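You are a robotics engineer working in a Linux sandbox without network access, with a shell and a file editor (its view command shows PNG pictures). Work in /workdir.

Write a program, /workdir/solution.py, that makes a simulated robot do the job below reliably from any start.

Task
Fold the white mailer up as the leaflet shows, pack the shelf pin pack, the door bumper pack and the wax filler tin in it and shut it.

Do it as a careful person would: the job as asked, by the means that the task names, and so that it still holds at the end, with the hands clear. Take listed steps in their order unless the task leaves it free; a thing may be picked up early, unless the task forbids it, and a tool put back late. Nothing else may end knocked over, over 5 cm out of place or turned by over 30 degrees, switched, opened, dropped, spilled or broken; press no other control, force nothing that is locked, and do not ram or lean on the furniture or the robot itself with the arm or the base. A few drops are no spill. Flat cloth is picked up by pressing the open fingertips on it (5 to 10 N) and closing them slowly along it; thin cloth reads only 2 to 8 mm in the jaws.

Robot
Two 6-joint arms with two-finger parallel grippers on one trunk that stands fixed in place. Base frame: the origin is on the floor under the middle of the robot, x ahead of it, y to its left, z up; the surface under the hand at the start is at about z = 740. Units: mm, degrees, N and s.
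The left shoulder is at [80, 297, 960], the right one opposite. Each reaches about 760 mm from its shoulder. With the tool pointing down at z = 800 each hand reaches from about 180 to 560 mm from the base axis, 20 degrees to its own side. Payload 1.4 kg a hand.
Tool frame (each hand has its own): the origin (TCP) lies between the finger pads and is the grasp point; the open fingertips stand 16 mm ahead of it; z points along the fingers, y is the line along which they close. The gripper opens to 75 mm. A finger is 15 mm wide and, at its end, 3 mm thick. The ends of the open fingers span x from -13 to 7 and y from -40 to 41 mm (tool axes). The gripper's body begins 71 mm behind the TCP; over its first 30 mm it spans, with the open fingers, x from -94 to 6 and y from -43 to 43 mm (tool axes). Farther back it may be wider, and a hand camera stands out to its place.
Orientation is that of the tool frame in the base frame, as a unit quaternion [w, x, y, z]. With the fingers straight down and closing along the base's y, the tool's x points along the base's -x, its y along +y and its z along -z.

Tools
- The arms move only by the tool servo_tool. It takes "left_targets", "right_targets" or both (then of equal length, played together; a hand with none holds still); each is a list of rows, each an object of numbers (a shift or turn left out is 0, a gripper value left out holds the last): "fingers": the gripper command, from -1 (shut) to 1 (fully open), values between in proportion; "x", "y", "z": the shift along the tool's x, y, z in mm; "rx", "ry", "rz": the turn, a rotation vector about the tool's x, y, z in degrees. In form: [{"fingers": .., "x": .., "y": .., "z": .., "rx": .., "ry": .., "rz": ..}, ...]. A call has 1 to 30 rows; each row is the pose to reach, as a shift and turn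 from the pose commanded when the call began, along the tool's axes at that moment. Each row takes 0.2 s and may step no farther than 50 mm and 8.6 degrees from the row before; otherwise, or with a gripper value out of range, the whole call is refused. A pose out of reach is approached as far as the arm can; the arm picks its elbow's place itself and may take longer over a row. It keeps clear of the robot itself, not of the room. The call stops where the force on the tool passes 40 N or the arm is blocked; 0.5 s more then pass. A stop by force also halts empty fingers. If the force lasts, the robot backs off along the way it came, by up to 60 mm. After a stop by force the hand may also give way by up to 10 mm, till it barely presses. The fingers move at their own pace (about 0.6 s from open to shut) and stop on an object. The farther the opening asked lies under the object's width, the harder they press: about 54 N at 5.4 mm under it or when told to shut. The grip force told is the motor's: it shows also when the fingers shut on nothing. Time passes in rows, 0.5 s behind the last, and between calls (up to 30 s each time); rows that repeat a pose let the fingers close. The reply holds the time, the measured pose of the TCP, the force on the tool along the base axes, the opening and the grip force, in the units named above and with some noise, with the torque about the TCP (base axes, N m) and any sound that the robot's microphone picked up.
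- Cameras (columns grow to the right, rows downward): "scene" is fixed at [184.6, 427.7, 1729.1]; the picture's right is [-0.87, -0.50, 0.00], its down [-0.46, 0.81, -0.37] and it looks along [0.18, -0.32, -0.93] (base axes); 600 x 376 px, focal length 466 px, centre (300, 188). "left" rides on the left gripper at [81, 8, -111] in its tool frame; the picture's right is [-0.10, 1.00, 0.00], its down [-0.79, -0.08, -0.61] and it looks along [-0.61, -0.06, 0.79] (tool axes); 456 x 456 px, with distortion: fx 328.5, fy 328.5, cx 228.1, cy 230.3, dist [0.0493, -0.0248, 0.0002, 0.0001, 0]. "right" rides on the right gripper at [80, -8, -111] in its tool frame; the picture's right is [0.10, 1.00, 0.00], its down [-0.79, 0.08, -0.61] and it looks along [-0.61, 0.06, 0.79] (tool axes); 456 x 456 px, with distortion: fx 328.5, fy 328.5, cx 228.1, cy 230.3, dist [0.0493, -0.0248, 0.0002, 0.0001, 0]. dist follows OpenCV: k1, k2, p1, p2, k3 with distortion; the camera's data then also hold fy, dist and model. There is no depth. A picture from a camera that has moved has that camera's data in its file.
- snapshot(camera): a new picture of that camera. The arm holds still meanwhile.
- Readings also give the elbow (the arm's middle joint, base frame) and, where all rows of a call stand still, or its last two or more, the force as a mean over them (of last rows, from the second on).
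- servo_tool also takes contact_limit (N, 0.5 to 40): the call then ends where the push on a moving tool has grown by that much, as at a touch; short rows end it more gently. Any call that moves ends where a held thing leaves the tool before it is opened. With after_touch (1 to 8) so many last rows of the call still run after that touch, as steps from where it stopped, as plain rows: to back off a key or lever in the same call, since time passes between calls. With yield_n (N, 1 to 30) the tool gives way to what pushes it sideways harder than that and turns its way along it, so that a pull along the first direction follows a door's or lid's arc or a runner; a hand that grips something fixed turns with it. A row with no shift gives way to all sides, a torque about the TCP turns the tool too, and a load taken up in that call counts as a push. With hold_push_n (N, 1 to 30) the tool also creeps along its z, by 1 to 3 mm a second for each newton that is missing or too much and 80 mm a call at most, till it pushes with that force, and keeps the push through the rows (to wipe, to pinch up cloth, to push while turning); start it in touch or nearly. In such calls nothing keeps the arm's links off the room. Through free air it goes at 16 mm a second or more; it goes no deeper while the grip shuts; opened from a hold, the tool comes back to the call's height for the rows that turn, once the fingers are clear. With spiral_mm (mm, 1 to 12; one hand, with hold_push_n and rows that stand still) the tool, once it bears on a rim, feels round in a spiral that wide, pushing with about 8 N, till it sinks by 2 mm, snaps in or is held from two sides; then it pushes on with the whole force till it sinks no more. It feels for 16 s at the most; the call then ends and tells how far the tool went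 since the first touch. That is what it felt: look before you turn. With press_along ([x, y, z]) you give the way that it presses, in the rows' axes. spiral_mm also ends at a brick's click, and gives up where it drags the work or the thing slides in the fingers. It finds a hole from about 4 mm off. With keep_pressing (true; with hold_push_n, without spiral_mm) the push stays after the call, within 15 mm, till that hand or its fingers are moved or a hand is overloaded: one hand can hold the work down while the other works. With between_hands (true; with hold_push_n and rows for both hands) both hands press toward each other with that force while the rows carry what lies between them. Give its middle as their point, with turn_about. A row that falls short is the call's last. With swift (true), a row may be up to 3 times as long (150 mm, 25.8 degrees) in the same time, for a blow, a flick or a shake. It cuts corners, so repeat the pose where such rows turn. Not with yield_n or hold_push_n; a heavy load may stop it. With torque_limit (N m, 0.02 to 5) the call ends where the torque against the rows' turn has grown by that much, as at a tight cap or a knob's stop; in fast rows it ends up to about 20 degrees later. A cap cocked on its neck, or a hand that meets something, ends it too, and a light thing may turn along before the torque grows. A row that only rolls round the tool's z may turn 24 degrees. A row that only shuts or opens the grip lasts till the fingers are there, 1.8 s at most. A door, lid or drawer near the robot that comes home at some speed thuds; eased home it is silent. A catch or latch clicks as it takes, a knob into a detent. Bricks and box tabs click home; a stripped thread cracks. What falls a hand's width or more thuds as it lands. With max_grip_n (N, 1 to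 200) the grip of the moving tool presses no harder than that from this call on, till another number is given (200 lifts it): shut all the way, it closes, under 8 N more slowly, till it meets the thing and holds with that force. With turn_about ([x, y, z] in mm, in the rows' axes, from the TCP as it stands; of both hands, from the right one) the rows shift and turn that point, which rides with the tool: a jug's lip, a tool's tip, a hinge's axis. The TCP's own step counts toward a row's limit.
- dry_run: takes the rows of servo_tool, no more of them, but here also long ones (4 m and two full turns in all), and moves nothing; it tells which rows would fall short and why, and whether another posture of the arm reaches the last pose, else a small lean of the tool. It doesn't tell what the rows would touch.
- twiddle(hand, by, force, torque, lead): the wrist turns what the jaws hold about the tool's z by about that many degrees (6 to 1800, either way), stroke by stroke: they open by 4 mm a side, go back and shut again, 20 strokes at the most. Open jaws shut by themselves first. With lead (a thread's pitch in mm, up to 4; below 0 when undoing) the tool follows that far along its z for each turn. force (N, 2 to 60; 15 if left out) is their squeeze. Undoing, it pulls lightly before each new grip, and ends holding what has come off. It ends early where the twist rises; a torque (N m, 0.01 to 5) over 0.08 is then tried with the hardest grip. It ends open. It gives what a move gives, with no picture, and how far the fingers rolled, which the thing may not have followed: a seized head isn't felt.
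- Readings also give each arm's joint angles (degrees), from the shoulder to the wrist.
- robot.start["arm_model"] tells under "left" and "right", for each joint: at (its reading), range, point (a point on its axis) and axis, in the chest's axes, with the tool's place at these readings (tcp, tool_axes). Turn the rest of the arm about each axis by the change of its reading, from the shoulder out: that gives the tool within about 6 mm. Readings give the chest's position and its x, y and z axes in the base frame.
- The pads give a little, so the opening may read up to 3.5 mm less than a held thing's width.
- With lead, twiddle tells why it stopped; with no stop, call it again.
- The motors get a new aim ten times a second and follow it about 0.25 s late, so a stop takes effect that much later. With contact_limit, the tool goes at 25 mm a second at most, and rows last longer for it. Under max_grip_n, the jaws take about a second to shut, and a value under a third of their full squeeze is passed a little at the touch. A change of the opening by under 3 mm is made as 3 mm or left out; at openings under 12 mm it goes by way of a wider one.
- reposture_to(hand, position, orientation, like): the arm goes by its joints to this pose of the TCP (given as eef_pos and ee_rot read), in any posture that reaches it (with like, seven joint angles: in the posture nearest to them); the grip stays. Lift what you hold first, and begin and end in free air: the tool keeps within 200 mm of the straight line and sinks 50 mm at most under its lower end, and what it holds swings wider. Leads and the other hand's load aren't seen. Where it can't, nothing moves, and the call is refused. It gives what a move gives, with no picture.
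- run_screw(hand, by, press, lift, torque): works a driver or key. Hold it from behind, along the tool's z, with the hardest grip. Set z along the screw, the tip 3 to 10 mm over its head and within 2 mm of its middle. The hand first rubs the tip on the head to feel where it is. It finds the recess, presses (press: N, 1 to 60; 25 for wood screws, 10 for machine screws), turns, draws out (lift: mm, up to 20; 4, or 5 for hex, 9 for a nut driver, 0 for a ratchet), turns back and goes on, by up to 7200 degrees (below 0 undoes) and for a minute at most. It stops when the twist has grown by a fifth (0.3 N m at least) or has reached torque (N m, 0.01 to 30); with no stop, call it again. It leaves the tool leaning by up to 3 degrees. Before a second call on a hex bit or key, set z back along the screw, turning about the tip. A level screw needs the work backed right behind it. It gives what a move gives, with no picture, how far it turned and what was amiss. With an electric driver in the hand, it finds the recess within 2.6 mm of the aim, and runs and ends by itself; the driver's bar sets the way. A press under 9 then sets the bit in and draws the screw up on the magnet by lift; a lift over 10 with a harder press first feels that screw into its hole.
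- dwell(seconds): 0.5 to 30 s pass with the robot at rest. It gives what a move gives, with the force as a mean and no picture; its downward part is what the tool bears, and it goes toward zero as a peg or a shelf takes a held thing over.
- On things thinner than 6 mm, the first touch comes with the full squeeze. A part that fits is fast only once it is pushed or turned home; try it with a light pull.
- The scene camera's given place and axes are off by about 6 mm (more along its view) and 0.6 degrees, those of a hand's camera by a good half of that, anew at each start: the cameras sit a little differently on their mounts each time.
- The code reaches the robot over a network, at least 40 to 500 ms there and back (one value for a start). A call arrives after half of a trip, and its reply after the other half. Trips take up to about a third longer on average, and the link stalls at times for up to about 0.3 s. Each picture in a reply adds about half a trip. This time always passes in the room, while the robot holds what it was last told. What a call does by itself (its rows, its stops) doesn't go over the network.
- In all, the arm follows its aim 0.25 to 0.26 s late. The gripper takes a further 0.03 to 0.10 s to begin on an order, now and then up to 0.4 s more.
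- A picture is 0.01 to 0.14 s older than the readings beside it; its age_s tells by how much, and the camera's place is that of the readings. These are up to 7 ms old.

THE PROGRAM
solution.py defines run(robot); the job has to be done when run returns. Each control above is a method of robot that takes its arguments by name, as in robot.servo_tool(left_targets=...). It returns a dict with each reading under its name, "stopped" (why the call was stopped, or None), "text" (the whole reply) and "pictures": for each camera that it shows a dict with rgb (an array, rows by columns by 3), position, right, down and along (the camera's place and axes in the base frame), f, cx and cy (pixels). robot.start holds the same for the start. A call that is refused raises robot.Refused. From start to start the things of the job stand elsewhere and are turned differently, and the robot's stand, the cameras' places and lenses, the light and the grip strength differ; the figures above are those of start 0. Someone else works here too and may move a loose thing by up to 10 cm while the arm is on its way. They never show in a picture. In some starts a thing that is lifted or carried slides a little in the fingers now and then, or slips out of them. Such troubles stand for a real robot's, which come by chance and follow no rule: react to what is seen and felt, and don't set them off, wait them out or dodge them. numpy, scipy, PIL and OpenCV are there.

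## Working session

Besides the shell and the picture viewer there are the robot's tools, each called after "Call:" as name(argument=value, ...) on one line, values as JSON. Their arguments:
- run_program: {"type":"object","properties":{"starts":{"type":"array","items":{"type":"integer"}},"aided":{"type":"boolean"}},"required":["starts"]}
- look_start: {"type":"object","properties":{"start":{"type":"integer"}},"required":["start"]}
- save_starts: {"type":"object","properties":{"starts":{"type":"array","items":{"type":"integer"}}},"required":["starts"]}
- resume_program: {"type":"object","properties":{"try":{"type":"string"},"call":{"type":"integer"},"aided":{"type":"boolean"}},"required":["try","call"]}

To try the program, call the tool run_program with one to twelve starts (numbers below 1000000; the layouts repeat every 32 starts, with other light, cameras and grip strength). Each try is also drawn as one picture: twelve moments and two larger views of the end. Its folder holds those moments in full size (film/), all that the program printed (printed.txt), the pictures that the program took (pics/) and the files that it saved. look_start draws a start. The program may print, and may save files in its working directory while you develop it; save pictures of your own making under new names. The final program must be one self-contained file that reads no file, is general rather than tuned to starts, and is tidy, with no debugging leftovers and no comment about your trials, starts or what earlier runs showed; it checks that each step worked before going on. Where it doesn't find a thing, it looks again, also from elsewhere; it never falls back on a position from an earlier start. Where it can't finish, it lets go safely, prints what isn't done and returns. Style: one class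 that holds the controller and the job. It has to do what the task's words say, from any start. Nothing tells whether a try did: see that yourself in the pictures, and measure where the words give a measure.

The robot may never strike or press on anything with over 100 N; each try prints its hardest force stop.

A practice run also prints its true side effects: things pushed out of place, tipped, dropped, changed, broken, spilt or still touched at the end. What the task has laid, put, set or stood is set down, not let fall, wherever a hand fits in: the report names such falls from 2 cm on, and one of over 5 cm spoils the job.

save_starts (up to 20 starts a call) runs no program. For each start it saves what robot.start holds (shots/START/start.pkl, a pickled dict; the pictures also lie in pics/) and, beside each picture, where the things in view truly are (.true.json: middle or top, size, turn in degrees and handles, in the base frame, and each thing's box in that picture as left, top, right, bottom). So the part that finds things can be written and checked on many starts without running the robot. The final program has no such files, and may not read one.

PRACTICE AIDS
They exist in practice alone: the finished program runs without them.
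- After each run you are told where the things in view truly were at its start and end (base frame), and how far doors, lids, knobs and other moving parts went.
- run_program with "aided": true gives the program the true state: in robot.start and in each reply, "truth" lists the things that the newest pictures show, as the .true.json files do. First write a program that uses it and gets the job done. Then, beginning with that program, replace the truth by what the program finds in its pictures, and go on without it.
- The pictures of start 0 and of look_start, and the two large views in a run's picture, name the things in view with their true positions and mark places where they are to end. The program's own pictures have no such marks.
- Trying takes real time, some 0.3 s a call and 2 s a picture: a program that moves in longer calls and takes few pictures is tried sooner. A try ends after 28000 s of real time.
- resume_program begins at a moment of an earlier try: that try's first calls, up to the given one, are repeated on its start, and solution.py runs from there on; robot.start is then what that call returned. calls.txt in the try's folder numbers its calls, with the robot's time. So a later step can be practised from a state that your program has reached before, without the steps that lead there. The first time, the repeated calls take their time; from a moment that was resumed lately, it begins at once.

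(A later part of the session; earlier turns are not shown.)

```bash
cd /workdir && sed -n '/== tuck/,$p' runs/056_start161/log.txt | cut -c1-220; echo ------; sed -n '/== tuck/,$p' runs/056_start170/log.txt | cut -c1-220
```

```text
== tuck [647] t=1285
[651] look step_tuck 0.70 e[ 0.2 -2.   0.6] lt=80(-4~0) 
[653] gripped l [3 68 219] e[3 1 -5] F[0 -1 1] g2.2/37
[654] over l [2 51 192] e[2 -3 0] F[-3 -2 3] g2.2/37 back:88 lid:-7 tuck:85
[661] look step_tuck 0.58 tuck=46(+2~8) lt=80(-4~0)  back:90 lid:1 tuck:44
== lid [662] t=1320
[667] (10, 54, np.float64(-19.984698577944087), 14) l [3 40 207] e[3 11 4] F[0 3 2] g42.1/0 lid:8 tuck:54
  [668] !! stopped in row 18 (left hand): the held thing left the tool; the comma 
[669] (18, 140, 36) l [2 35 152] e[2 12 5] F[1 -1 6] g25.5/2 B(375,35,-95,0) back:91 tuck:142
[670] (36, 124, 36) l [4 13 141] e[4 18 9] F[1 3 3] g35.4/2 lid:20 tuck:135
[673] (62, 115, 36) l [3 -22 107] e[3 8 9] F[1 1 1] g39.1/2 lid:52 tuck:129
[674] (74, 112, 36) l [1 -35 79] e[1 0 0] F[0 1 3] g39.8/3 B(372,37,-95,0) lid:72 tuck:123
  [674] TROUBLE injected @ note:1985 follow:1750 lower_lid:1769 step_lid:1783
[677] then l [1 -35 79] e[1 0 0] F[0 1 3] g39.8/3
[677] then r [143 -29 95] e[4 0 -4] F[1 0 -1] g0.0/5
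  [693] TROUBLE the mailer is not to be seen @ study:790 study:1935 look:771 recover:1833
[696] then l [-43 -67 204] e[3 -2 -1] F[-1 -2 -1] g60.8/0 B(386,364,-29,0) back:90 li:96 lid:38 tuck:64
[696] then r [532 -147 209] e[-6 -8 9] F[1 1 1] g22.0/0
  [707] TROUBLE the mailer is not to be seen @ study:790 study:1935 look:771 recover:1833
[710] then l [-45 -63 200] e[0 2 -5] F[-2 -1 -1] g74.8/0
[710] then r [530 -148 215] e[-2 -1 6] F[1 1 0] g22.0/0
  File study:790 < study:1935 < look:771 < recover:1833 < attempt:1843 < run:1972
Trouble('the mailer is not to be seen')
------
== tuck [587] t=1018
[591] look step_tuck 0.70 e[-3.3 -1.4  0.2] 
[593] gripped l [2 72 220] e[2 2 -4] F[-1 -2 0] g2.2/33
[594] over l [4 49 191] e[4 -4 -1] F[-2 -1 4] g2.2/34 back:88 lid:-5 tuck:83
[601] look step_tuck 0.59 e[ 2.8  3.1 -0.4] tuck=46(+3~8)  back:91 lid:1 tuck:43
== lid [602] t=1048
[607] (10, 54, np.float64(-19.984698577944087), 14) l [5 38 210] e[5 6 6] F[0 3 1] g42.1/0 lid:6 tuck:47
[608] (18, 140, 36) l [6 31 156] e[6 7 8] F[-1 -3 2] g25.4/1 lid:8 tuck:140
[609] (36, 124, 36) l [6 8 143] e[6 12 10] F[0 2 3] g35.3/2 lid:21 tuck:130
  [609] TROUBLE injected @ note:1985 follow:1750 lower_lid:1766 step_lid:1783
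[612] then l [6 8 143] e[6 12 10] F[0 2 3] g35.3/2
[612] then r [77 -33 67] e[-4 2 -2] F[1 0 9] g0.0/2
  [628] TROUBLE the mailer is not to be seen @ study:790 study:1935 look:771 recover:1833
[631] then l [-32 -53 202] e[1 -3 -9] F[-2 -3 -3] g58.1/10 B(360,15,-40,18) back:89 lid:-6 tuck:104
[631] then r [548 -134 205] e[3 0 5] F[-2 -1 -1] g22.0/0
  [632] !! stopped in row 2 (left hand): the held thing left the tool; the comman 
  [643] TROUBLE the mailer is not to be seen @ study:790 study:1935 look:771 recover:1833
[646] then l [-33 -51 209] e[1 -1 -2] F[-2 -2 -1] g75.1/0 B(350,28,-37,0) lid:-0 tuck:75
[646] then r [548 -135 204] e[0 -1 0] F[1 -1 0] g22.0/0
  File study:790 < study:1935 < look:771 < recover:1833 < attempt:1843 < run:1972
Trouble('the mailer is not to be seen')
```

```bash
cd /workdir && cat src/d_steps.py
```

```text
    # ---------------------------------------------------------------- moving the mailer

    def footprint(self, box):
        """Outlines of all panels, seen from above."""
        return [apply(self.panel(name, box=box), np.c_[outline, np.zeros(len(outline))])[:, :2].astype(np.float32)
                for name, (_, _, outline) in PANELS.items()]

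    def swept(self, path):
        return [outline for box in path for outline in self.footprint(box)]

    def route(self, start, stops):
        """Poses that lead the mailer through stops (x, y, yaw), kept between the robot's bench
        and whatever stands at the back of the table."""
        path, at = [], unflat(start)
        for stop in stops:
            change = np.array(stop) - at
            change[2] = wrap(change[2] - 30) + 30
            n = int(max(abs(change[2]) / 8, norm(change[:2]) / 25)) + 1
            for x, y, yaw in at + np.outer(np.arange(1, n + 1) / n, change):
                xs = np.vstack(self.footprint(flat(0, 0, yaw)))[:, 0]
                path.append(flat(np.clip(x, 176 - xs.min(), self.far - xs.max()), y, yaw))
            at = at + change
        return path

    def plan_turn(self):
        """A way for the blank to where the left hand can fold its front wall, as clear of the things as can be."""
        def merit(route):
            outlines = self.swept(route)
            return sum(min(room_at(place, outlines), 46) for place in self.things.values())

        x, y, yaw = unflat(self.box)
        return max((self.route(self.box, [(x, aside, yaw)] * int(aside > y + 10)
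                               + [(max(410, self.near + 70), aside, np.interp(aside, [150, 300], [-5, 20]))])
                    for aside in np.arange(150, self.left - 85, 15)), key=merit)

    def pointing(self, hand, p):
        """Tool pose that points down at p and leans toward the shoulder as far as the reach calls for."""
        back = np.array([60, 300 * SIGN[hand]]) - p[:2]
        return shift(*p) @ tool(heading(back) - 70 * SIGN[hand], np.interp(norm(back), [330, 680], [0, 52]), heading(back))

    def drag(self, path):
        """Slides the flat blank along as much of a path as two pressed fingertips can do at one go."""
        path, options = [self.box] + path, {}
        spots = [(x, y) for x in (-200, -125, -60, 0, 60, 125, 200) for y in (-95, -30, 30, 95, 185, 270)
                 if abs(x) <= (200 if abs(y) < 50 else 125 if y < 100 else 60 if y < 200 else 0)]
        for hand in SIGN:
            options[hand] = []
            for spot in spots:
                poses, balls = [], []
                for p in (apply(box, (*spot, 2)) for box in path):
                    q, room = self.reach(hand, self.pointing(hand, p))
                    if room < 15 or clearance({hand: q}) < 20 or p[0] < self.near + 18 or p[1] > self.left - 15:
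                        break
                    poses.append(self.place(hand, q))
                    balls.append(spheres(hand, links(hand, q)))
                options[hand].append((np.array(spot), poses, balls))
        best = (0, 0, None)
        for a, left, left_balls in options[L]:
            for b, right, right_balls in options[R]:
                gaps = [min((norm(p[:, None] - q) - r[:, None] - s).min(), p[0, 1] - q[0, 1] - 60)
                        for (p, r), (q, s) in zip(left_balls, right_balls)]
                n = np.argmax(np.array(gaps + [0]) < 25)
                best = max(best, (n, -abs(norm(a - b) - 240) - norm(a + b - (0, 90)) / 4, {L: left[:n], R: right[:n]}),
                           key=lambda choice: choice[:2])
        n, _, poses = best
        if n < 2:
            raise Trouble('the hands find no hold to slide the blank')
        self.travel({h: shift(z=14) @ poses[h][0] for h in SIGN}, {L: 0, R: 0}, max_grip_n=20)
        self.look(L, R)
        if norm(unflat(inv(path[0]) @ self.box)) > 8:
            return
        self.move_both({h: poses[h][:1] for h in SIGN}, step=5)
        self.play({h: [self.q[h]] * 4 for h in SIGN}, forces={h: (0, 0, -7) for h in SIGN})
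        with suppress(Trouble):
            for i in range(1, n, 3):
                goals = {h: poses[h][i:i + 3] for h in SIGN}
                ways = {h: unit(apply(goals[h][-1], TIP) - apply(poses[h][i - 1], TIP)) for h in SIGN}
                self.move_both(goals, forces={h: 4.5 * ways[h] - (0, 0, 7) for h in SIGN}, step=10, wait=1)
                self.box = path[min(i + 2, n - 1)]
                self.note(f'dragged {i}/{n}/{len(path)} {unflat(self.box)}', L)
                self.note('dragged', R)
        self.play({h: [self.joints(h)] * 2 for h in SIGN}, forces={h: (0, 0, 0) for h in SIGN})
        self.move_both({h: [self.raised(self.aim(h), 100)] for h in SIGN})
        self.look(L, R, doubt=14)

    def carry(self, hands, stops):
        """Slides the mailer through poses (x, y, yaw) by what the hands hold of it."""
        held, path, at = {h: inv(self.box) @ self.aim(h) for h in hands}, [self.box], unflat(self.box)
        for stop in stops:
            n = int(abs(stop[2] - at[2]) / 10) + 1
            path += [flat(*(at + (np.array(stop) - at) * (i + 1) / n)) for i in range(n)]
            at = np.array(stop, float)
        self.move_both({h: [shift(z=3) @ B @ held[h] for B in path] + [path[-1] @ held[h]] for h in hands},
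                       forces={h: (0, 0, 0) for h in hands}, step=16, swing=4)
        self.box = path[-1]

    def hold_down(self, hand, x, y, lean):
        """Pins the mailer to the table with shut fingertips at (x, y) of the box frame."""
        def at(height):
            return self.box @ shift(x, y, height) @ tool(-90, lean)

        self.approach(hand, lambda: at(14), 0, max_grip_n=20)
        self.move(hand, at(2), step=6)
        self.press(hand, 14)

    def take(self, hand, newtons, thickness=2.4):
        """Shuts the fingers on the faces of a flap or wall."""
        if abs(self.grip(hand, newtons) - thickness) > 1.3 + thickness / 6:
            raise Trouble(f'the {hand} hand has not got hold of the card')
        self.note('gripped', hand)

    def let_go(self, hand, gap=26, rise=45):
        if norm(self.force[hand]):
            self.relax(hand)
        self.fingers(hand, gap)
        self.move(hand, self.aim(hand) @ shift(z=-rise))

    # ---------------------------------------------------------------- folding

    def pinch_up(self, hand, name, width, tilt, along=0, lean=0):
        """Creases a flap that lies on the table or stands at a slope: one fingertip presses on
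        the crease, the other takes the flap's edge, and the hand tilts about the first."""
        start = self.angle[name]
        behind, spare = (2.5, 7) if start < 10 else (5.5, 14)
        span = width * cos(start) + behind - 0.5
        wide = min(74, span + spare)
        level, share = (-np.degrees(3 / wide), 0.25) if start < 10 else (2, 0)

        def at(t, gap, height=0.0, inward=0):
            return self.across(self.hinge(name), -behind - inward, 0.5 + height, t, along, lean, gap / 2)

        inward = 14 * (start < 10)          # the outer finger comes down over the flap and sweeps its place clear
        self.approach(hand, lambda: at(level, wide, 16 + width * sin(start), inward), wide, flap=name, max_grip_n=16)
        self.move(hand, [at(level, wide, 11, inward), at(level, wide, 8)], step=12)
        self.settle(hand)
        self.move(hand, at(level, wide), step=4)
        self.contact[hand] = apply(inv(at(level, wide)) @ at(level, 2 * share * wide), TIP)
        self.press(hand, 16, 5)
        for newtons in (16, 21, 26) if start < 10 else ():       # till the fingertip has slid over the crease
            self.move(hand, at(level, span - 2), gap=width - 4.5, wait=4, max_grip_n=newtons)
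            self.note('squeezed', hand)
            if self.opening(hand) < width + 0.8:
                break
        self.move(hand, at(level, span - 2), gap=0, wait=4, max_grip_n=11)
        self.note('pinched', hand)
        span = max(self.opening(hand) + 2, span - 8)
        self.contact[hand] = apply(inv(at(level, span)) @ at(level, 0), TIP)
        self.move(hand, [at(t, span) for t in np.linspace(level, tilt, 9)[1:]], swing=4)
        self.note('tilted', hand)
        self.dwell(3)
        free = min(74, width + 12)
        self.move(hand, at(tilt, free), gap=75, force=(0, 0, -4), wait=1)
        self.move(hand, [at(tilt, free, 8), at(tilt / 2, free, 14), at(0, free, 18)], force=(0, 0, 0))
        self.move(hand, at(0, free, 60))
        self.bent(name, 0.6 * (start + tilt) - 7)
        self.measure(hand, name)

    def crease(self, hand, name, width, along, lean, least):
        """Pinches a flap up till it stays at some angle."""
        for _ in range(9):
            if self.angle[name] >= least:
                return
            self.pinch_up(hand, name, width, 66 if self.angle[name] >= 10 else 46 if least > 20 else 52, along, lean)
        raise Trouble(f'the {name} flap takes no crease')

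    def take_flap(self, hand, name, depth, along, leans):
        """Takes a raised flap by its faces. Tells the hand's pose in the flap's frame, after the
        mailer's place and the flap's angle have been taken from it."""
        def at(more, lean, out=0.0):
            a = self.angle[name] + more
            return self.across(self.hinge(name), (depth + out) * cos(a), (depth + out) * sin(a), a - 90, along, lean)

        way = self.choose(hand, list(product((2, 8, 14, 20), leans)), lambda *way: [at(*way, 36), at(*way)])
        self.travel({hand: at(*way, 36)}, {hand: 40}, 70)
        self.move(hand, at(*way), step=8)
        self.take(hand, 35)
        T = inv(self.hinge(name)) @ self.actual(hand)
        x, _, z = apply(T, TIP)
        self.angle[name] = heading([-T[0, 2], -T[2, 2]])
        self.box = shift(*(x - z * cos(self.angle[name]) / sin(self.angle[name])) * self.hinge(name)[:3, 0]) @ self.box
        return inv(self.panel(name)) @ self.actual(hand)

    def stand_up(self, hand, name, width, along, leans, least, most):
        """Folds a flap so far over that it springs back to upright."""
        self.crease(hand, name, width, along, leans[0], 34)
        peak = 154
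        for _ in range(5):
            if least <= self.angle[name] <= most:
                return
            top = peak if self.angle[name] < least else most - 15
            held = self.take_flap(hand, name, width - 30, along, leans)
            H = self.hinge(name)
            self.move(hand, [H @ ry(-a) @ held for a in np.linspace(self.angle[name], top, 20)], force=(0, 0, -4), wait=1)
            self.note('over', hand)
            self.dwell(8)
            self.move(hand, [H @ ry(-a) @ held for a in np.linspace(top, 92, 12)[1:]], force=(0, 0, 0))
            self.let_go(hand)
            self.bent(name, 88, 8)
            if name == 'front':
                for side in SIGN:
                    self.bent(side + ' front ear', -20, 8)
            self.measure(hand, name)
            if top == peak:
                peak = np.clip(peak + (87 - self.angle[name]) / 0.6, 140, 166)
        raise Trouble(f'the {name} flap does not stay upright')

    def twist(self, hand, name, at):
        """Takes a flap by its faces, leads it far over through the poses `at` its angles, and back to square."""
        start = self.angle[name]
        self.move(hand, at(start), step=10)
        self.take(hand, 32)
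        self.bent(name, 40)
        self.move(hand, [at(a) for a in np.linspace(start, 153.5, 24)[1:]], swing=7.5, wait=1)
        self.note('over', hand)
        if self.opening(hand) < 1:
            raise Trouble(f'the {name} has slipped from the fingers')
        self.dwell(8)
        self.move(hand, [at(a) for a in np.linspace(153.5, 92, 10)[1:]], swing=7.5)
        self.let_go(hand, 23)
        self.bent(name, 88.5, 7)

    def twist_in(self, hand, name):
        """Takes an ear of the upright front wall from above and rolls it about its crease."""
        def at(a, rise=0.0):
            H = self.hinge(name)
            up = np.sign(H[2, 1])
            return H @ ry(-a) @ shift(34, up * (38 + rise)) @ rx(-90 * up) @ tool(180)

        self.approach(hand, lambda: at(self.angle[name], 45), 36, 93, name)
        self.twist(hand, name, at)
        self.measure(hand, name)

    def fin(self, hand, a, slant, back=0.0):
        """Tool pose that holds the back ear on the hand's side while the back wall stands at `a`."""
        aside = SIGN[hand] * (90 + 26 * cos(self.angle[hand + ' back ear']))
        return self.hinge('back') @ ry(-a) @ shift(30, aside, 26) @ ry(90 - slant) @ tool(180) @ shift(z=-back)

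    def raise_back(self, hand):
        """Turns the back wall upright by the ear on the hand's side and keeps it there, pressed
        to the table. It takes two grips, as the wrist cannot follow a whole right angle."""
        def at(*where):
            return self.fin(hand, *where)

        for _ in range(4):
            start = self.angle['back']
            slant, = self.choose(hand, [(k,) for k in range(44, 92, 2)],
                                 lambda k: [at(start, k), self.raised(at(start, k, 36), 75)], room=4)
            top = min(92, 144 - slant)
            self.approach(hand, lambda: at(start, slant, 36), 30, height=75)
            self.move(hand, at(start, slant), step=8)
            self.take(hand, 50)
            self.contact[hand] = apply(inv(self.aim(hand)) @ self.hinge('back'), [0, 90 * SIGN[hand], 0])
            self.move(hand, [at(a, slant) for a in np.linspace(start, top, 16)[1:]], force=(0, 0, -1), wait=1)
            self.note(f'raised {slant}', hand)
            if top == 92:
                self.doubt.update(lid=3, tuck=3)
                return self.bent('back', 90, 4)
            self.dwell(5)
            self.bent('back', 0.6 * top - 6, 8)
            self.move(hand, [at(a, slant) for a in np.linspace(top, self.angle['back'], 7)[1:]], force=(0, 0, 0))
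            self.let_go(hand, rise=36)
            self.measure(hand, 'back')
        raise Trouble('the back wall does not come up')

    def lift_side(self, hand):
        """Takes the creased inner wall by its faces and swings the whole side upright."""
        def at(a, most, lean, reach=36.0):
            slope = min(a + max(self.angle[hand + ' inner'] + 3, 34), most)
            x, z = 71.8 * cos(a) + reach * cos(slope), 71.8 * sin(a) + reach * sin(slope)
            return self.across(self.hinge(hand + ' outer'), x, z, slope - 90, 0, lean)

        if self.angle[hand + ' outer'] > 25:
            return self.approach(hand, lambda: self.across(self.hinge(hand + ' outer'), 50, 135, -20, 0, 24), 50, 135)
        way = self.choose(hand, list(product((104, 96, 89, 82), (24, 18, 30))),
                          lambda *way: [at(0, *way, 90), at(0, *way), at(85, *way)], over=18)
        self.approach(hand, lambda: at(0, *way, 90), 28, flap=hand + ' inner')
        self.move(hand, at(0, *way), step=10)
        self.take(hand, 30)
        self.bent(hand + ' outer', 20, 2)
        self.move(hand, [at(a, *way) for a in range(5, 86, 5)], step=12)
        self.note(f'lifted {way}', hand)
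        self.dwell(4)
        self.move(hand, [at(a, *way) for a in range(75, 44, -10)], step=14)
        self.fingers(hand, 50)
        self.move(hand, at(45, *way, 85))
        self.bent(hand + ' outer', {L: 42, R: 36}[hand], 6)
        self.bent(hand + ' top', 2)
        self.doubt[hand + ' top'], self.doubt[hand + ' inner'] = 2, 6

    def roll_side(self, hand):
        """One finger pushes the inner wall over the top while the other drops outside the outer
        wall; the palm then presses the tabs home as the jaws close on both walls."""
        self.look(hand)
        H, rest = self.hinge(hand + ' outer'), self.angle[hand + ' outer']
        bend = self.angle[hand + ' inner'] + self.angle[hand + ' top'] + 1

        def at(outer, bent, tilt, gap, lean, along, off=2.0):
            bent = max(bent, bend)
            frame = ry(-outer) @ shift(65) @ ry(-bent / 4) @ shift(6.8) @ ry(-bent * 3 / 4)
            x, _, z = apply(frame, (50, 0, -off))
            return self.across(H, x, z, -tilt, along, lean, gap / 2)

        over = [(rest, bend, 45, 58, 25, 10, 22), (rest, bend, 48, 58, 28, 14), (60, bend + 3, 48, 60, 34, 20),
                (80, bend + 8, 46, 64, 40, 23), (92, 45, 42, 68, 45, 24), (93, 70, 30, 70, 47, 24), (93, 95, 16, 66, 47, 24),
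                (92, 120, 6, 56, 47, 24), (91, 140, 0, 42, 47, 24), (90, 155, 0, 30, 47, 24)]
        self.move(hand, [shift(z=35) @ at(*over[0]), at(*over[0])], gap=58)
        self.move(hand, [at(*k) for k in over[1:]], gap=[k[3] for k in over[1:]], step=9, swing=4)
        self.note('rolled', hand)
        for part, angle in (('outer', 50), ('top', 30), ('inner', 75)):        # where they spring to if let go
            self.bent(f'{hand} {part}', angle)
        self.move(hand, self.across(H, -3.25, 16, 0, 24, 47), gap=[10], step=3, wait=2, force=(0, 0, -3), max_grip_n=50)
        for tries, lean in enumerate((0, 0, 2, 2, -6)):
            if lean and hand == L:
                crease = self.hinge('back')
                self.move(R, crease @ ry(lean) @ inv(crease) @ self.aim(R), wait=2)
            if self.latch(hand, tries % 2):
                break
        else:
            raise Trouble(f'the {hand} side does not click into its slots')
        for part, angle in (('outer', 90), ('top', 80), ('inner', 100), ('front ear', 90), ('back ear', 90)):
            self.fix(f'{hand} {part}', angle)
        self.fix('front', 89.5)
        self.fix('back', {L: 88, R: 90}[hand])

    def latch(self, hand, squeezed):
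        """Presses a rolled side down with the palm while the jaws guide its walls, just wide
        enough or lightly squeezing; tells whether it clicks."""
        def bear(newtons):
            sunk = apply(self.actual(hand), PALM)[2] - apply(T, PALM)[2]
            self.move(hand, shift(z=sunk) @ T, force=self.box[:3, :3] @ (0, newtons / 5, -newtons), wait=5)
            self.note(newtons, hand)

        self.heard = ''
        self.take(hand, 50, 8.6)
        self.relax(hand)
        self.relax(hand)
        self.fingers(hand, 15, 3)
        self.contact[hand] = PALM
        T = shift(*self.box[:3, 1] * (-36 - apply(inv(self.box) @ self.aim(hand), PALM)[1])) @ self.aim(hand)
        bear(6)
        for tries in range(5):
            if tries:
                self.fingers(hand, 15, 4)
            self.fingers(hand, 0 if squeezed else 9.8, 8 if squeezed else 6, max_grip_n=4 if squeezed else 14)
            self.note('jaws', hand)
            if self.opening(hand) < 10.5 and self.reply[hand + '_grip_force'] < 10:
                break
        for newtons in (13, 18, 22, 25, 28, 31, 34, 37):
            if 'click' not in self.heard and norm(self.reply[hand + '_force']) < 31:
                bear(newtons)
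        self.press(hand, 8, 4)
        return 'click' in self.heard

    def take_wall(self, hand):
        """Takes the finished side wall on the hand's side from above."""
        def at(rise=0.0):
            return self.across(self.hinge(hand + ' outer'), -3.4, 44 + rise, 0, -14, 26)

        self.approach(hand, lambda: at(40), 36)
        self.move(hand, at(), step=10)
        self.take(hand, 40, 8.6)

    # ---------------------------------------------------------------- the steps

    def step_calibrate(self):
        shots = self.calibrate()
        self.near = self.table_edge(shots)
        corners = np.vstack(self.footprint(self.box))
        self.far, self.left = max(corners[:, 0].max(), 685), max(corners[:, 1].max(), 340)
        self.bench = (385, np.clip(self.left - 200, 170, 205), -90)
        self.find(*SIZES)
        self.right = min(self.table_side(shots) + 52, -80)
        self.things = {name: self.things[name] for name in SIZES}

    def to_bench(self):
        return [(400, self.bench[1] + 30, -50), self.bench]

    def step_clear(self):
        """Puts aside the things that lie where the blank is to go."""
        enough = dict.fromkeys(self.things, 44)
        for _ in range(10):
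            route = self.plan_turn()
            now, turning = self.footprint(self.box), self.swept(route)
            behind = np.float32([(520, -30), (900, -30), (900, 300), (520, 300)])       # the raised lid will bar this
            later = self.swept(self.route(route[-1], self.to_bench())) + [behind]
            name = next((name for name, place in self.things.items() if room_at(place, later) < enough[name]
                         or room_at(place, turning) < min(enough[name], room_at(place, now) - 4)), None)
            if name is None:
                return
            outlines = now + turning + later
            enough[name] = min(44, room_at(self.fetch(name, outlines), outlines) - 10)
        raise Trouble('there is no room to fold the blank')

    def step_turn(self):
        """Turns the blank till its front wall lies to the right, where the left hand can fold it."""
        for _ in range(8):
            route = self.plan_turn()
            if (abs(unflat(inv(self.box) @ route[-1])) < (20, 30, 10)).all():
                return self.park(R)
            self.drag(route)
        raise Trouble('the blank does not turn')

    def step_front(self):
        self.stand_up(L, 'front', 64.3, -35, (0, 6, 12, 18), 84.5, 90)

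    def step_carry(self):
        """Slides the blank by its front wall to where both hands reach it."""
        for _ in range(4):
            off = unflat(inv(flat(*self.bench)) @ self.box)
            if (abs(off) < (10, 12, 4)).all():
                return
            self.take_flap(L, 'front', 34, -35, (0, 6, 12, 18))
            self.carry([L], self.to_bench()[int(off[2] < 45):])
            self.let_go(L)
            self.doubt['front'] = 6
            self.look(L, doubt=8)
        raise Trouble('the blank does not get to its place')

    def step_front_ears(self):
        self.hold_down(R, 200, 25, 38)
        for name in (R + ' front ear', L + ' front ear'):
            for _ in range(3):
                if self.angle[name] < 75:
                    self.twist_in(L, name)
            if self.angle[name] < 75:
                raise Trouble(f'the {name} does not stay in')

    def step_crease_sides(self):
        self.park(R)
        for side in (R, L):
            self.crease(L, side + ' inner', 65, 33, 10, 15)

    def step_back_ears(self):
        for side in (R, L):
            self.stand_up(L, side + ' back ear', 55.9, 34, (16, 22), 78, 97)

    def step_left_side(self):
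        """Raises the back wall, hands it over to the right hand and rolls the left side round both ears."""
        if self.angle[L + ' outer'] == 90:
            return
        self.hold_down(R, 128, -25, 42)
        self.raise_back(L)
        self.press(L, 5)
        self.approach(R, lambda: self.fin(R, 90, 44, 50), 34, doubt=12)
        self.move(R, self.fin(R, 90, 44), step=8)
        self.take(R, 50)
        self.contact[R] = apply(inv(self.aim(R)) @ self.hinge('back'), [0, -90, 0])
        self.carry([L, R], [(412, self.bench[1], -90)])
        self.let_go(L)
        H = self.hinge('back')
        self.move(R, H @ ry(4) @ inv(H) @ self.aim(R), force=(0, 0, -10), wait=3)
        self.note('held', R)
        self.lift_side(L)
        self.roll_side(L)
        self.grip(L, 30)
        self.let_go(R)

    def step_right_side(self):
        """Holds the mailer by its finished side and rolls the other."""
        if self.angle[R + ' outer'] == 90:
            return
        if self.gap[L]:
            self.take_wall(L)
        self.lift_side(R)
        self.carry([L], [(max(385, self.near + 50), 120, -90)])
        self.press(L, 10)
        self.roll_side(R)
        self.let_go(R, 24)
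        self.let_go(L, 24)
        self.park(L)
```

```bash
cd /workdir && sed -n '1,/== left_side/p' runs/056_start161/log.txt | cut -c1-200 | grep -v '^\[[0-9]*\] dragged' | head -120
```

```text
== calibrate [0] t=0
[3] look calibrate 1.00 e[-9.8  7.2 -0.1]  B(377,117,-64,0)
  inject [('lid', '(74, 112')]
[37] look calibrate 1.00 e[-10.    7.8  -0.1] 
  bias [-0.9 -2.9  0. ] L [-0.4  0.3  0.4  1.6 -1.4 -0.1] R [ 0.4  0.7  0.  -2.3  0.8 -1.4] edge 250.0
[39] sight shel [631. -41.  26.] e[-7. 11. -2.]
[39] sight door [ 552. -133.   20.] e[-2.  3. -1.]
[39] sight wax  [ 349. -133.    0.] e[-1.  3. -0.]
  side -228.0
== clear [39] t=75
[39] fetch shelf pin pack to (np.float64(295.0), np.float64(-76.0)) by [] 
[41] sight shel [661. -99.  28.] e[-0.  5.  0.]
[44] sight shel [ 645. -105.   20.] e[-16.  -1.  -8.]
== turn [44] t=90
[48] look drag 0.98 
[59] look drag 0.97 
[63] look drag 0.96 
[71] look drag 0.96 
== front [73] t=141
[76] look pinch_up 0.98 
[82] squeezed l [-31 -93 1] e[4 -2 0] F[2 -3 13] g61.9/9
[83] pinched l [-31 -94 1] e[4 -3 0] F[0 -3 14] g61.9/9
[84] tilted l [-33 -82 25] e[2 -1 0] F[1 -1 17] g59.6/14 front:49
  [86] !! stopped in row 1 (left hand): the force on the tool passed its limit a 
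  [86] TROUBLE stopped in row 1 (left hand): the force on the tool passed its limit at 40 N (the readings are from after the  @ pinch_up:1152 crease:1163 stand_up:1185 step_front:1404
[89] then l [-30 -85 33] e[0 0 0] F[-1 -1 1] g71.8/0 front:24
[89] then r [-126 -662 201] e[0 0 0] F[0 0 0] g0.0/0
[97] look recover 0.99 front=23(+0~2)? 
[100] look recover 1.00 
[102] look recover 1.00 
[112] look pinch_up 0.99 front=24(-1~2) 
[118] pinched l [-29 -91 4] e[6 -4 1] F[0 0 13] g59.4/7 front:25
[119] tilted l [-30 -66 29] e[5 3 -1] F[-1 -3 15] g55.3/7 front:91
[125] look pinch_up 0.97 front=49(-1~2)  B(408,154,-9,0) front:50
[129] gripped l [-37 -73 20] e[-2 10 -8] F[0 -1 0] g2.2/37 B(410,153,-9,0) front:49
[130] over l [-36 -35 21] e[1 4 9] F[-4 -1 14] g3.8/37 B(412,163,-9,5) back:5 lfe:-14 front:145 rfe:-14
[136] look stand_up 0.96 e[-0.5 -2.8  0.3] front=90(+0~2) rfe=-19(+0~2) lfe=-20(-0~8)  B(411,162,-10,0) back:-0 lfe:-20 front:90 rfe:-20
== carry [136] t=266
[139] gripped l [-40 -56 23] e[-5 4 -12] F[0 0 1] g2.2/37 B(412,166,-10,0)
[144] look step_carry 0.92 front=90(+0~2) lfe=-20(-0~8)  B(379,172,-90,0)
== front_ears [144] t=284
[147] look hold_down 0.91 lfe=-20(-0~8) 
[153] look twist_in 0.92 rfe=-19(+0~8) lfe=-20(-0~8)  B(380,175,-90,0)
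[155] gripped l [120 -75 27] e[-2 -1 -12] F[0 0 2] g2.2/32 front:88
[157] over l [59 -47 32] e[-1 0 -8] F[3 2 -2] g2.2/31 front:88 rfe:152 ro:-2 ri:2
[163] look twist_in 0.92 e[ 0.4 -2.   0.1] rfe=88(-2~7) lfe=-20(-0~8)  rfe:91 ri:0
[167] look twist_in 0.96 e[ 0.1 -2.1  0. ] rfe=92(+1~2) lfe=-20(-0~8) 
[170] look twist_in 0.97 lfe=-20(-0~2) 
[172] gripped l [-126 -77 37] e[-4 -3 -2] F[0 -1 1] g2.2/32 B(378,175,-90,0)
[174] over l [-52 -45 38] e[8 3 -2] F[1 2 1] g2.4/32 lfe:154 front:89 ro:0
[180] look twist_in 0.91 lfe=88(-3~7)  lfe:92
[184] look twist_in 0.94 lfe=88(-3~7) 
[187] look twist_in 0.94 lfe=93(+1~2) 
== crease_sides [187] t=382
[193] look pinch_up 0.96 e[ 0.3 -2.8  0.2]  B(378,173,-90,0)
[199] squeezed l [203 34 2] e[8 1 1] F[1 0 17] g61.7/2 B(377,156,-88,0)
[200] pinched l [202 35 2] e[7 2 1] F[-1 0 17] g0.0/5 B(377,154,-88,0)
[201] tilted l [174 24 2] e[-7 -9 -24] F[4 3 10] g0.0/6 B(373,178,-90,0)
[207] look pinch_up 0.96 e[ 1.4 -3.2 -0.6] ri=0(+0~2)  B(374,185,-90,0)
[211] look pinch_up 0.96 ri=0(+0~2) 
[217] squeezed l [206 35 1] e[11 2 1] F[3 0 19] g62.2/0 B(374,178,-90,0)
[218] pinched l [206 35 2] e[11 2 1] F[2 0 18] g60.8/9
[219] tilted l [172 29 2] e[-10 -4 -25] F[3 2 9] g0.0/46
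[225] look pinch_up 0.97 e[ 0.9 -2.1 -0.3] ri=0(+0~2)  B(373,183,-91,0)
[229] look pinch_up 0.97 e[ 0.1 -2.4 -0.3] ri=-0(-0~2) 
[235] squeezed l [207 36 1] e[12 3 1] F[3 0 18] g64.5/10 B(372,172,-90,0)
[236] pinched l [207 36 1] e[12 3 1] F[2 0 18] g64.5/10
[237] tilted l [191 32 26] e[8 -1 -2] F[5 3 15] g61.5/9 ri:53 rt:2
[243] look pinch_up 0.95 e[ 1.6 -2.  -0.5] ri=27(-0~2)  B(370,177,-91,0) ri:27 rt:-0
[247] look pinch_up 0.97 
[253] squeezed l [-200 33 1] e[-5 0 1] F[-2 -1 19] g64.7/14 B(371,180,-92,0)
[254] pinched l [-200 33 1] e[-5 0 1] F[-3 1 18] g64.5/14
[255] tilted l [-186 34 28] e[-3 1 0] F[-2 -4 20] g61.3/12 B(369,181,-92,0) li:56
[261] look pinch_up 0.96 li=28(-1~2)  li:28
== back_ears [261] t=534
[265] look pinch_up 0.96 
[271] squeezed l [121 99 1] e[6 4 1] F[3 1 17] g58.7/10 B(369,175,-92,0)
[272] squeezed l [124 99 2] e[9 4 1] F[3 1 15] g53.3/11
[273] pinched l [124 99 2] e[9 4 1] F[3 0 16] g53.3/11
[274] tilted l [111 97 22] e[4 2 0] F[3 2 16] g52.8/8 rbe:50
[280] look pinch_up 0.96 e[ 0.8 -2.9 -0.3] rbe=25(-0~2)  B(369,178,-92,0) rbe:25
[284] look pinch_up 0.97 rbe=25(+0~2) 
[290] pinched l [116 91 5] e[5 -4 2] F[0 1 15] g51.8/11
[291] tilted l [85 91 25] e[-10 -4 -2] F[-1 0 16] g47.7/4 rbe:103
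[297] look pinch_up 0.95 rbe=85(+1~2)  B(368,172,-92,0) rbe:84
[301] look pinch_up 0.97 
[307] squeezed l [-122 92 1] e[-6 -3 0] F[-2 1 20] g56.1/12 B(369,174,-92,0)
[308] pinched l [-122 92 1] e[-6 -3 0] F[-2 0 19] g56.1/11
[309] tilted l [-111 93 22] e[-4 -3 -1] F[0 0 19] g52.8/8 lbe:50
[315] look pinch_up 0.94 lbe=22(-0~2)  B(368,171,-92,0) lbe:22
[319] look pinch_up 0.96 lbe=22(-0~2) 
[325] pinched l [-116 95 3] e[-4 -1 0] F[-1 -1 18] g55.3/7
[326] tilted l [-98 95 25] e[-1 -1 -3] F[-1 -2 19] g49.8/8 lbe:90
[332] look pinch_up 0.93 lbe=50(+1~2)  lbe:50
[336] gripped l [-102 91 21] e[3 -5 -1] F[-1 0 2] g2.2/36 lbe:52
  [337] !! stopped in row 21 (left hand): the arm was blocked; the commanded pose 
  [337] TROUBLE stopped in row 21 (left hand): the arm was blocked; the commanded pose is now the measured one @ stand_up:1193 step_back_ears:1435
[340] then l [-70 90 15] e[0 0 0] F[2 3 -1] g2.2/36 lbe:154
[340] then r [661 -157 202] e[0 0 0] F[0 0 0] g0.0/0
[348] look recover 0.94 front=90(+0~2)? ri=28(+0~20)? rfe=91(+0~20)? rbe=85(+0~20)? li=27(-2~2) lfe=93(+0~20)? lbe=53(+0~20)?  B(362,156,-95,0) lbe:90
[351] look recover 0.97 ri=29(+0~2)? rfe=91(+1~2) rbe=85(+1~20) lfe=92(+1~2) lbe=91(+1~2) 
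[353] look recover 0.97 rbe=85(+1~20) 
[356] look recover 0.96 rbe=84(+1~2) 
== left_side [363] t=724
```

```bash
cd /workdir && grep -n -E 'sight|==|TROUBLE|items' runs/056_start160/log.txt | cut -c1-160 | head -60; cat rs.py | head -40
```

```text
1:== calibrate [0] t=0
6:[39] sight shel NONE 
7:[39] sight door NONE 
8:[39] sight wax  [430. -37.   0.] e[-0.  3. -0.]
9:[42] sight shel [ 338. -130.   88.] e[-2.  2.  0.]
10:[42] sight door [306.   6.  82.] e[-2.  1.  0.]
12:== clear [42] t=69
14:[44] sight door [252. -12.  84.] e[-1.  2.  1.]
15:[47] sight door NONE 
16:[50] sight door [254. -13.  82.] e[ 1.  1. -1.]
18:[52] sight wax  [430. -39.   0.] e[-0.  1. -0.]
21:[69] sight wax  [429. -82.   0.] e[-2.  0. -0.]
22:== turn [69] t=107
37:== front [100] t=161
55:== carry [161] t=270
58:== front_ears [169] t=284
68:== crease_sides [201] t=355
80:== back_ears [239] t=426
105:== left_side [329] t=588
132:== right_side [398] t=705
148:== pack [439] t=777
150:[445] sight shel NONE 
151:[445] sight door [ 553. -359.   50.] e[ 300. -345.  -33.]
152:[445] sight wax  [430. -82.   0.] e[-1.  0. -0.]
153:[448] sight shel [ 338. -130.   88.] e[-2.  2.  0.]
155:[450] sight shel [ 335. -131.   86.] e[-5.  1. -2.]
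159:[467] sight shel [406. 160.  92.] e[11.  1.  0.]
160:   items shel [-38.  11.  12.] -179 t0 door [ 133. -134.    8.] -8 t0 wax  [204.  42.   9.] 90 t0
162:[471] sight door NONE 
163:[474] sight door [ 550. -357.   60.] e[ 297. -343.  -23.]
164:[477] sight door NONE 
165:[480] sight door NONE 
166:[483] sight door [252. -14.  84.] e[-1.  0.  1.]
168:[485] sight door [253. -14.  82.] e[-0.  0. -1.]
171:[493] sight door NONE 
172:[496] sight door [283. -48.  84.] e[-1.  1.  0.]
174:[498] sight door [283. -49.  84.] e[-1.  0.  0.]
177:[506] sight door NONE 
178:[509] sight door [288. -50.  80.] e[-2.  1. -2.]
180:[511] sight door [289. -50.  80.] e[-1.  1. -2.]
183:[528] sight door NONE 
184:[531] sight door [299. -70. 136.] e[-1.  2.  1.]
186:[533] sight door [300. -72. 136.] e[-0.  0.  1.]
190:[549] sight door [366. 105.   0.] e[ 0.  7. -1.]
191:   items shel [-38.  10.  12.] -179 t0 door [ 23. -18.  11.] 91 t0 wax  [203.  48.   9.] 91 t0
193:[553] sight wax  [429. -79.   0.] e[-2.  3. -0.]
197:[570] sight wax  [424.  81.   0.] e[7. 0. 0.]
198:   items shel [-39.  10.  12.] -179 t0 door [ 23. -18.  11.] 91 t0 wax  [37. 31. 12.] 61 t0
199:== wings [572] t=969
218:== tuck [639] t=1086
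224:== lid [657] t=1117
235:== end [681] t=1164
# replay sightings: rs.py RUN [start:call,...]  (lists bad ones; draws the given ones)
from rp import *
run=sys.argv[1]; dr=[tuple(map(int,a.split(':'))) for a in sys.argv[2:]]; ims=[]; E=[]
for d in sorted(glob.glob(f'runs/{run}*')):
    n=int(d.split('start')[1])
    if dr and n not in [a for a,b in dr]: continue
    j,S,T,G=load(d[5:]); o=[]; good=[]; drawn=set()
    for r in G[:26]:
        c=r['ids'][-1][0]
        if (dr and (n,c) not in dr) or not r['truth']: continue
        shots=setup(j,S,r); t=np.array(r['truth']['centre'][:2])+(0 if r['bias'] is None else r['bias'][:2])
        F=[j.spot(r['name'],s,np.array(r['middle']),r['span']) for s in shots]; sc,p=max(F,key=lambda f:f[0])
        e=norm(np.array(p[:2])-t) if p else 999
        if sc<.28 or e>12: o.append(f"{c}{r['name'][:1]}:{sc:.2f}"+(f"@{p[0]:.0f},{p[1]:.0f}" if e>12 and sc>.2 else ''))
        else: good.append(sc); E.append((e,abs(wrap(2*(p[2]-r['truth']['yaw']))/2)*(r['name']!=TIN)))
        if dr and c not in drawn: drawn.add(c); ims+=[draw(j,s,1,f'{n} {s.id}') for s in shots]
    print(n,f'good {len(good)} min {min(good+[9]):.2f}',*o[:14])
if ims: sheet(ims,4,scale=.7)
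print(np.percentile(E,[50,90,100],0).T)
```

```bash
cd /workdir && sed -n '1,22p;148,198p' runs/056_start160/log.txt | cut -c1-170; python3 rs.py 056 160:39 160:445 160:474 160:477
```

```text
== calibrate [0] t=0
[3] look calibrate 0.96 e[-3.9 10.2 -0.2]  B(386,249,-96,0)
  inject []
[37] look calibrate 0.96 e[-4.2 10.7 -0.2] 
  bias [2.3 4.  0. ] L [-0.3 -0.2  0.7 -0.9 -1.6 -0.9] R [-0.9  0.9  0.   3.4 -3.8  1.2] edge 204.0
[39] sight shel NONE 
[39] sight door NONE 
[39] sight wax  [430. -37.   0.] e[-0.  3. -0.]
[42] sight shel [ 338. -130.   88.] e[-2.  2.  0.]
[42] sight door [306.   6.  82.] e[-2.  1.  0.]
  side -174.0
== clear [42] t=69
[42] fetch door bumper pack to (np.float64(460.0), np.float64(-122.0)) by [(172, 6)] 
[44] sight door [252. -12.  84.] e[-1.  2.  1.]
[47] sight door NONE 
[50] sight door [254. -13.  82.] e[ 1.  1. -1.]
[50] fetch wax filler tin to (np.float64(430.0), np.float64(-82.0)) by [(np.float64(-144.59437370676747), 24)] 
[52] sight wax  [430. -39.   0.] e[-0.  1. -0.]
[57] gripped r [284 74 2] e[1 -1 -3] F[0 0 2] g47.0/16
[64] down r [326 78 5] e[-1 -2 0] F[1 0 1] g47.0/16
[69] sight wax  [429. -82.   0.] e[-2.  0. -0.]
== turn [69] t=107
== pack [439] t=777
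[443] look step_pack 0.72 e[ 2.1 -1.4  0.1] rt=80(-4~0) ri=100(+5~0)  B(383,117,-89,0) front:89
[445] sight shel NONE 
[445] sight door [ 553. -359.   50.] e[ 300. -345.  -33.]
[445] sight wax  [430. -82.   0.] e[-1.  0. -0.]
[448] sight shel [ 338. -130.   88.] e[-2.  2.  0.]
[448] shelf pin pack (178, 30) 
[450] sight shel [ 335. -131.   86.] e[-5.  1. -2.]
[455] gripped r [251 -57 2] e[2 -5 -3] F[0 0 2] g44.0/14
[458] look pack 0.82 rt=80(-4~0) ri=100(+5~0) 
[464] down r [-39 5 10] e[3 0 -2] F[1 -1 1] g44.0/15
[467] sight shel [406. 160.  92.] e[11.  1.  0.]
   items shel [-38.  11.  12.] -179 t0 door [ 133. -134.    8.] -8 t0 wax  [204.  42.   9.] 90 t0
[469] door bumper pack (140, 24) 
[471] sight door NONE 
[474] sight door [ 550. -357.   60.] e[ 297. -343.  -23.]
[477] sight door NONE 
[480] sight door NONE 
[483] sight door [252. -14.  84.] e[-1.  0.  1.]
[483] fetch door bumper pack to (np.float64(290.0), np.float64(-52.0)) by [] 
[485] sight door [253. -14.  82.] e[-0.  0. -1.]
[487] hooked r [133 -142 17] e[1 -4 0] F[1 0 6] g0.3/0
[488] drawn r [175 -105 17] e[4 -5 0] F[-3 -1 2] g0.3/0
[493] sight door NONE 
[496] sight door [283. -48.  84.] e[-1.  1.  0.]
[496] fetch door bumper pack to (np.float64(290.0), np.float64(-52.0)) by [] 
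[498] sight door [283. -49.  84.] e[-1.  0.  0.]
[500] hooked r [157 -150 6] e[10 -9 -7] F[0 0 2] g0.0/0
[501] drawn r [174 -139 1] e[24 -5 -12] F[0 0 -1] g0.0/0
[506] sight door NONE 
[509] sight door [288. -50.  80.] e[-2.  1. -2.]
[509] fetch door bumper pack to (np.float64(300.0), np.float64(-72.0)) by [(170, 0)] 
[511] sight door [289. -50.  80.] e[-1.  1. -2.]
[516] gripped r [168 -103 4] e[0 -2 -1] F[0 0 3] g40.8/15
[523] down r [190 -92 8] e[0 -2 3] F[0 -1 4] g40.8/15
[528] sight door NONE 
[531] sight door [299. -70. 136.] e[-1.  2.  1.]
[531] door bumper pack (226, 24) 
[533] sight door [300. -72. 136.] e[-0.  0.  1.]
[537] gripped r [193 -92 1] e[5 -4 -4] F[1 1 3] g40.8/16
[540] look pack 0.84 rt=80(-4~0) ri=100(+5~0) 
[546] down r [25 -23 9] e[1 -4 -1] F[1 0 1] g40.8/15
[549] sight door [366. 105.   0.] e[ 0.  7. -1.]
   items shel [-38.  10.  12.] -179 t0 door [ 23. -18.  11.] 91 t0 wax  [203.  48.   9.] 91 t0
[551] wax filler tin (np.float64(-149.49386775827617), 36)  B(381,117,-90,0)
[553] sight wax  [429. -79.   0.] e[-2.  3. -0.]
[558] gripped r [200 40 1] e[3 -4 -4] F[0 -1 2] g47.0/14
[561] look pack 0.79 e[ 2.9 -1.1  0.1] rt=80(-4~0) ri=100(+5~0) 
[567] down r [38 32 11] e[2 -4 1] F[1 0 2] g47.0/15
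[570] sight wax  [424.  81.   0.] e[7. 0. 0.]
   items shel [-39.  10.  12.] -179 t0 door [ 23. -18.  11.] 91 t0 wax  [37. 31. 12.] 61 t0
160 good 2 min 0.57 39s:0.16 39d:0.02 445s:0.15 445d:0.31@553,-359 474d:0.28@553,-359 477d:0.05
[[2.2 2.9 3.1]
 [0.  0.  0. ]]
```

```bash
cd /workdir && cat src/e_pack.py
```

```text
    # ---------------------------------------------------------------- packing

    @staticmethod
    def clasp(x, y, way, lean, tilt=0):
        """Tool pose that holds a thing on the table at (x, y) and leans to the heading `way`."""
        return flat(x, y, way) @ shift(z=5 + abs(tilt) * 0.4) @ rx(tilt) @ shift(-lean / 6) @ tool(0, lean)

    def gate(self):
        """A pose beside the box from which the right hand gets both into it and round its lid."""
        return shift(z=110) @ self.clasp(385, -150, 195, 30)

    def fits(self, T, rise=55, margin=8):
        """Whether the right hand gets from the gate down to a pose without touching the mailer."""
        (low, room), (high, more) = self.reach(R, T), self.reach(R, shift(z=rise) @ T)
        return (min(room, more) > margin - 5 and headroom(T) > 18 and clearance({**self.q, R: low}) > margin
                and not self.touches(R, [low, *np.linspace(high, self.reach(R, self.gate())[0], 8)], margin))

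    def crowds(self, name, points):
        """Whether another thing lies at one of these points."""
        others = [np.float32(outline_of(key, yaw) + (x, y)) for key, (x, y, yaw) in self.things.items() if key != name]
        return any(room_at(p, [other]) < 5 for p in points for other in others)

    def hemmed(self, name, x, y, way):
        """Whether another thing is in the way of the fingers that take this one."""
        aside = np.outer((1, -1), SIZES[name][0] / 2 + np.array([6, 16])).flat
        return self.crowds(name, apply(flat(x, y, way), cuboid((-12, 0, 10), aside, [0])))

    def clasps(self, name, *spot):
        """The (heading, lean) with which the right hand can take a thing where it lies or at a spot, the easiest first."""
        x, y, yaw = spot + tuple(self.things[name][len(spot):])
        home = heading([60 - x, -300 - y])
        ways = home + np.arange(-80, 81, 20) if name == TIN else (yaw + 90, yaw - 90)
        options = [(way, lean) for way in ways if not self.hemmed(name, x, y, way)
                   for lean in range(0, 37, 6) if self.fits(self.clasp(x, y, way, lean))]
        return sorted(options, key=lambda option: abs(wrap(option[0] - home)) + abs(option[1] - 27))

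    def holds(self, name):
        return abs(self.opening(R) - SIZES[name][0]) < 8

    def close_look(self, name, span=60):
        """Measures a thing's place with the hand's camera; tells whether it is about where it was."""
        before = self.things[name]
        if not self.sight(name, [self.shoot(R)], before[:2], span):
            self.move(R, self.gate(), by_joints=True)
            self.find(name)
            return False
        return norm(np.subtract(self.things[name], before)[:2]) < 15

    def pick(self, name, way, lean):
        """Takes a thing from the table to the gate; tells whether it arrived."""
        turned = self.things[name][2]
        self.travel({R: shift(z=55) @ self.clasp(*self.things[name][:2], way, lean)}, {R: 75}, height=55)
        if not self.close_look(name):
            return False
        x, y, yaw = self.things[name]
        T = self.clasp(x, y, way + (wrap(2 * (yaw - turned)) / 2 if name != TIN else 0), lean)
        if not self.fits(T, margin=0):
            return False
        self.move(R, shift(z=24) @ T, gap=SIZES[name][0] + 24)
        self.settle(R)
        self.move(R, T, step=8, wait=1)
        if apply(self.actual(R), TIP)[2] > apply(T, TIP)[2] + 7:        # a finger has landed on something
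            self.note('landed', R)
            self.move(R, [shift(z=55) @ T, self.gate()], by_joints=True)
            self.find(*self.things)
            return False
        self.grip(R, 18)
        self.note('gripped', R)
        self.load = (name, T)
        self.move(R, shift(z=55) @ T, step=15)
        if self.holds(name):
            self.move(R, self.gate(), by_joints=True, step=24)
        return self.holds(name)

    def put(self, name, T, height):
        """Sets the held thing down from a height; tells whether it was still held then."""
        self.move(R, shift(z=height) @ T, by_joints=True, step=24)
        self.settle(R)
        if not self.holds(name):
            return False
        self.move(R, shift(z=10) @ T, step=14)
        self.move(R, T, step=4, wait=1)
        self.note('down', R)
        held, self.load = self.holds(name), None
        self.fingers(R, SIZES[name][0] + 9, 3)
        self.move(R, shift(z=height) @ T, step=18)
        return held

    def free_spot(self, name, outlines, lean):
        """The nearest place right of the mailer where a thing is out of the way and in easy reach. It
        is set down there with the hand at some lean or, with none, slid there."""
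        start, shoulder = np.array(self.things[name][:2]), np.array([60, -300])
        others = [other[:2] for key, other in self.things.items() if key != name]

        def merit(p):
            room = [norm(p - np.array(other)) - 35 for other in others]
            room += [norm(np.linspace(start, p, 12) - other).min() - 10 for other in others if lean is None]
            return min(*room, room_at(p, outlines), 55) - norm(p - start) / 100 - max(0, norm(p - shoulder) - 470) / 6

        spots = product(np.arange(max(self.near + 45, 260), 570, 10.0), np.arange(self.right, -30, 10.0))
        for spot in sorted(spots, key=merit, reverse=True):
            way = heading(shoulder - spot)
            if (not self.hemmed(name, *spot, way) and all(self.fits(self.clasp(*spot, way, k)) for k in (24, 30, lean or 24))
                    and (lean or self.clasps(name, *spot))):
                return spot
        self.things[name] = self.things.pop(name)       # the others go first and make room
        raise Trouble(f'there is no room for the {name}')

    def draw(self, name, spot):
        """Pulls a thing toward a spot with the shut fingers, hooked over its far edge if they reach it."""
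        start, (width, length, height) = np.array(self.things[name][:2]), SIZES[name]
        way, home = spot - start, heading((60, -300) - start)
        slant = 0 if name == TIN else heading(way) - self.things[name][2]
        edge = 0.5 / max(abs(cos(slant)) / width, abs(sin(slant)) / length)
        poses = (shift(*start - beyond * unit(way), TABLE + height - under) @ tool(home + aside + roll, lean, home + aside)
                 for beyond, under in ((edge + 7, 4), (edge - 8, 0), (0, 0), (-10, 0))
                 for lean in (20, 32, 44, 52, 58, 63, 5, -15) for aside in (0, 20, 40) for roll in (0, 85, -85))
        T = next((T for T in poses if not self.crowds(name, [apply(T, TIP)])
                  and all(self.fits(shift(*way * k / 5) @ T, 18) for k in range(6))), None)
        if T is None:
            raise Trouble(f'the {name} lies out of reach')
        self.travel({R: shift(z=18) @ T}, {R: 0}, height=height + 14, max_grip_n=20)
        if self.close_look(name) and norm(self.things[name][:2] - start) < 10:
            self.move(R, T, step=5)
            self.press(R, 4)
            self.note('hooked', R)
            self.move(R, shift(*way) @ T, force=(*2.6 * unit(way), -4), step=12, wait=1)
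            self.note('drawn', R)
            self.relax(R)
            self.move(R, shift(*-6 * unit(way), 45) @ self.aim(R))

    def fetch(self, name, outlines):
        """Brings a thing to a spot clear of some outlines, turned for an easy grip, or else the
        thing that hems it in; tells the spot."""
        x, y, yaw = self.things[name]
        if name != TIN and self.hemmed(name, x, y, yaw + 90):
            nearest = sorted(self.things, key=lambda other: norm(np.subtract(self.things[other][:2], (x, y))))[1]
            name = nearest if self.clasps(nearest) else name
        options = self.clasps(name)
        spot = self.free_spot(name, outlines, max(options[0][1], 12) if options else None)
        self.note(f'fetch {name} to {spot} by {options[:1]}')
        if not options:
            self.draw(name, spot)
        elif self.pick(name, *options[0]):
            self.put(name, self.clasp(*spot, heading([60 - spot[0], -300 - spot[1]]), max(options[0][1], 12)), 55)
        self.move(R, self.gate(), gap=75, by_joints=True, step=42, swing=8)
        self.find(name)
        return spot

    def inside(self, name):
        return (abs(apply(inv(self.box), (*self.things[name][:2], 0))[:2]) < (85, 60)).all()

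    def pack(self, name):
        x, y, way, (least, most), tilt = BERTHS[name]
        for _ in range(8):
            options = [option for option in self.clasps(name) if least - 6 <= option[1] <= most + 6]
            if not options:
                self.fetch(name, self.footprint(self.box))
                continue
            grasp = min(options, key=lambda option: abs(option[1] - np.clip(option[1], least, most)))
            self.note(f'{name} {grasp}')
            if self.pick(name, *grasp):
                self.look()
                T = shift(z=3.5) @ self.clasp(*apply(self.box, (x, y, 0))[:2], unflat(self.box)[2] + way,
                                              np.clip(grasp[1], least, most), tilt)
                beside = shift(-25, -150, 95) @ T
                self.move(R, beside, by_joints=True, step=24)
                done = self.put(name, T, 95)
                seen = self.sight(name, [self.shoot(R)], apply(T, TIP)[:2], 40)
                self.move(R, beside)
                if done or (seen and self.inside(name)):
                    self.move(R, self.gate(), by_joints=True, step=42, swing=8)
                    return self.things.pop(name)
            self.move(R, self.gate(), gap=75, by_joints=True, step=42, swing=8)
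            self.find(name)
            if self.inside(name):
                return self.things.pop(name)
        raise Trouble(f'the {name} does not get into the mailer')

    def step_pack(self):
        self.travel({R: self.gate()}, {R: 75})
        self.look(R)
        self.find(*self.things)
        for name in list(self.things):
            self.pack(name)
            self.report()
```

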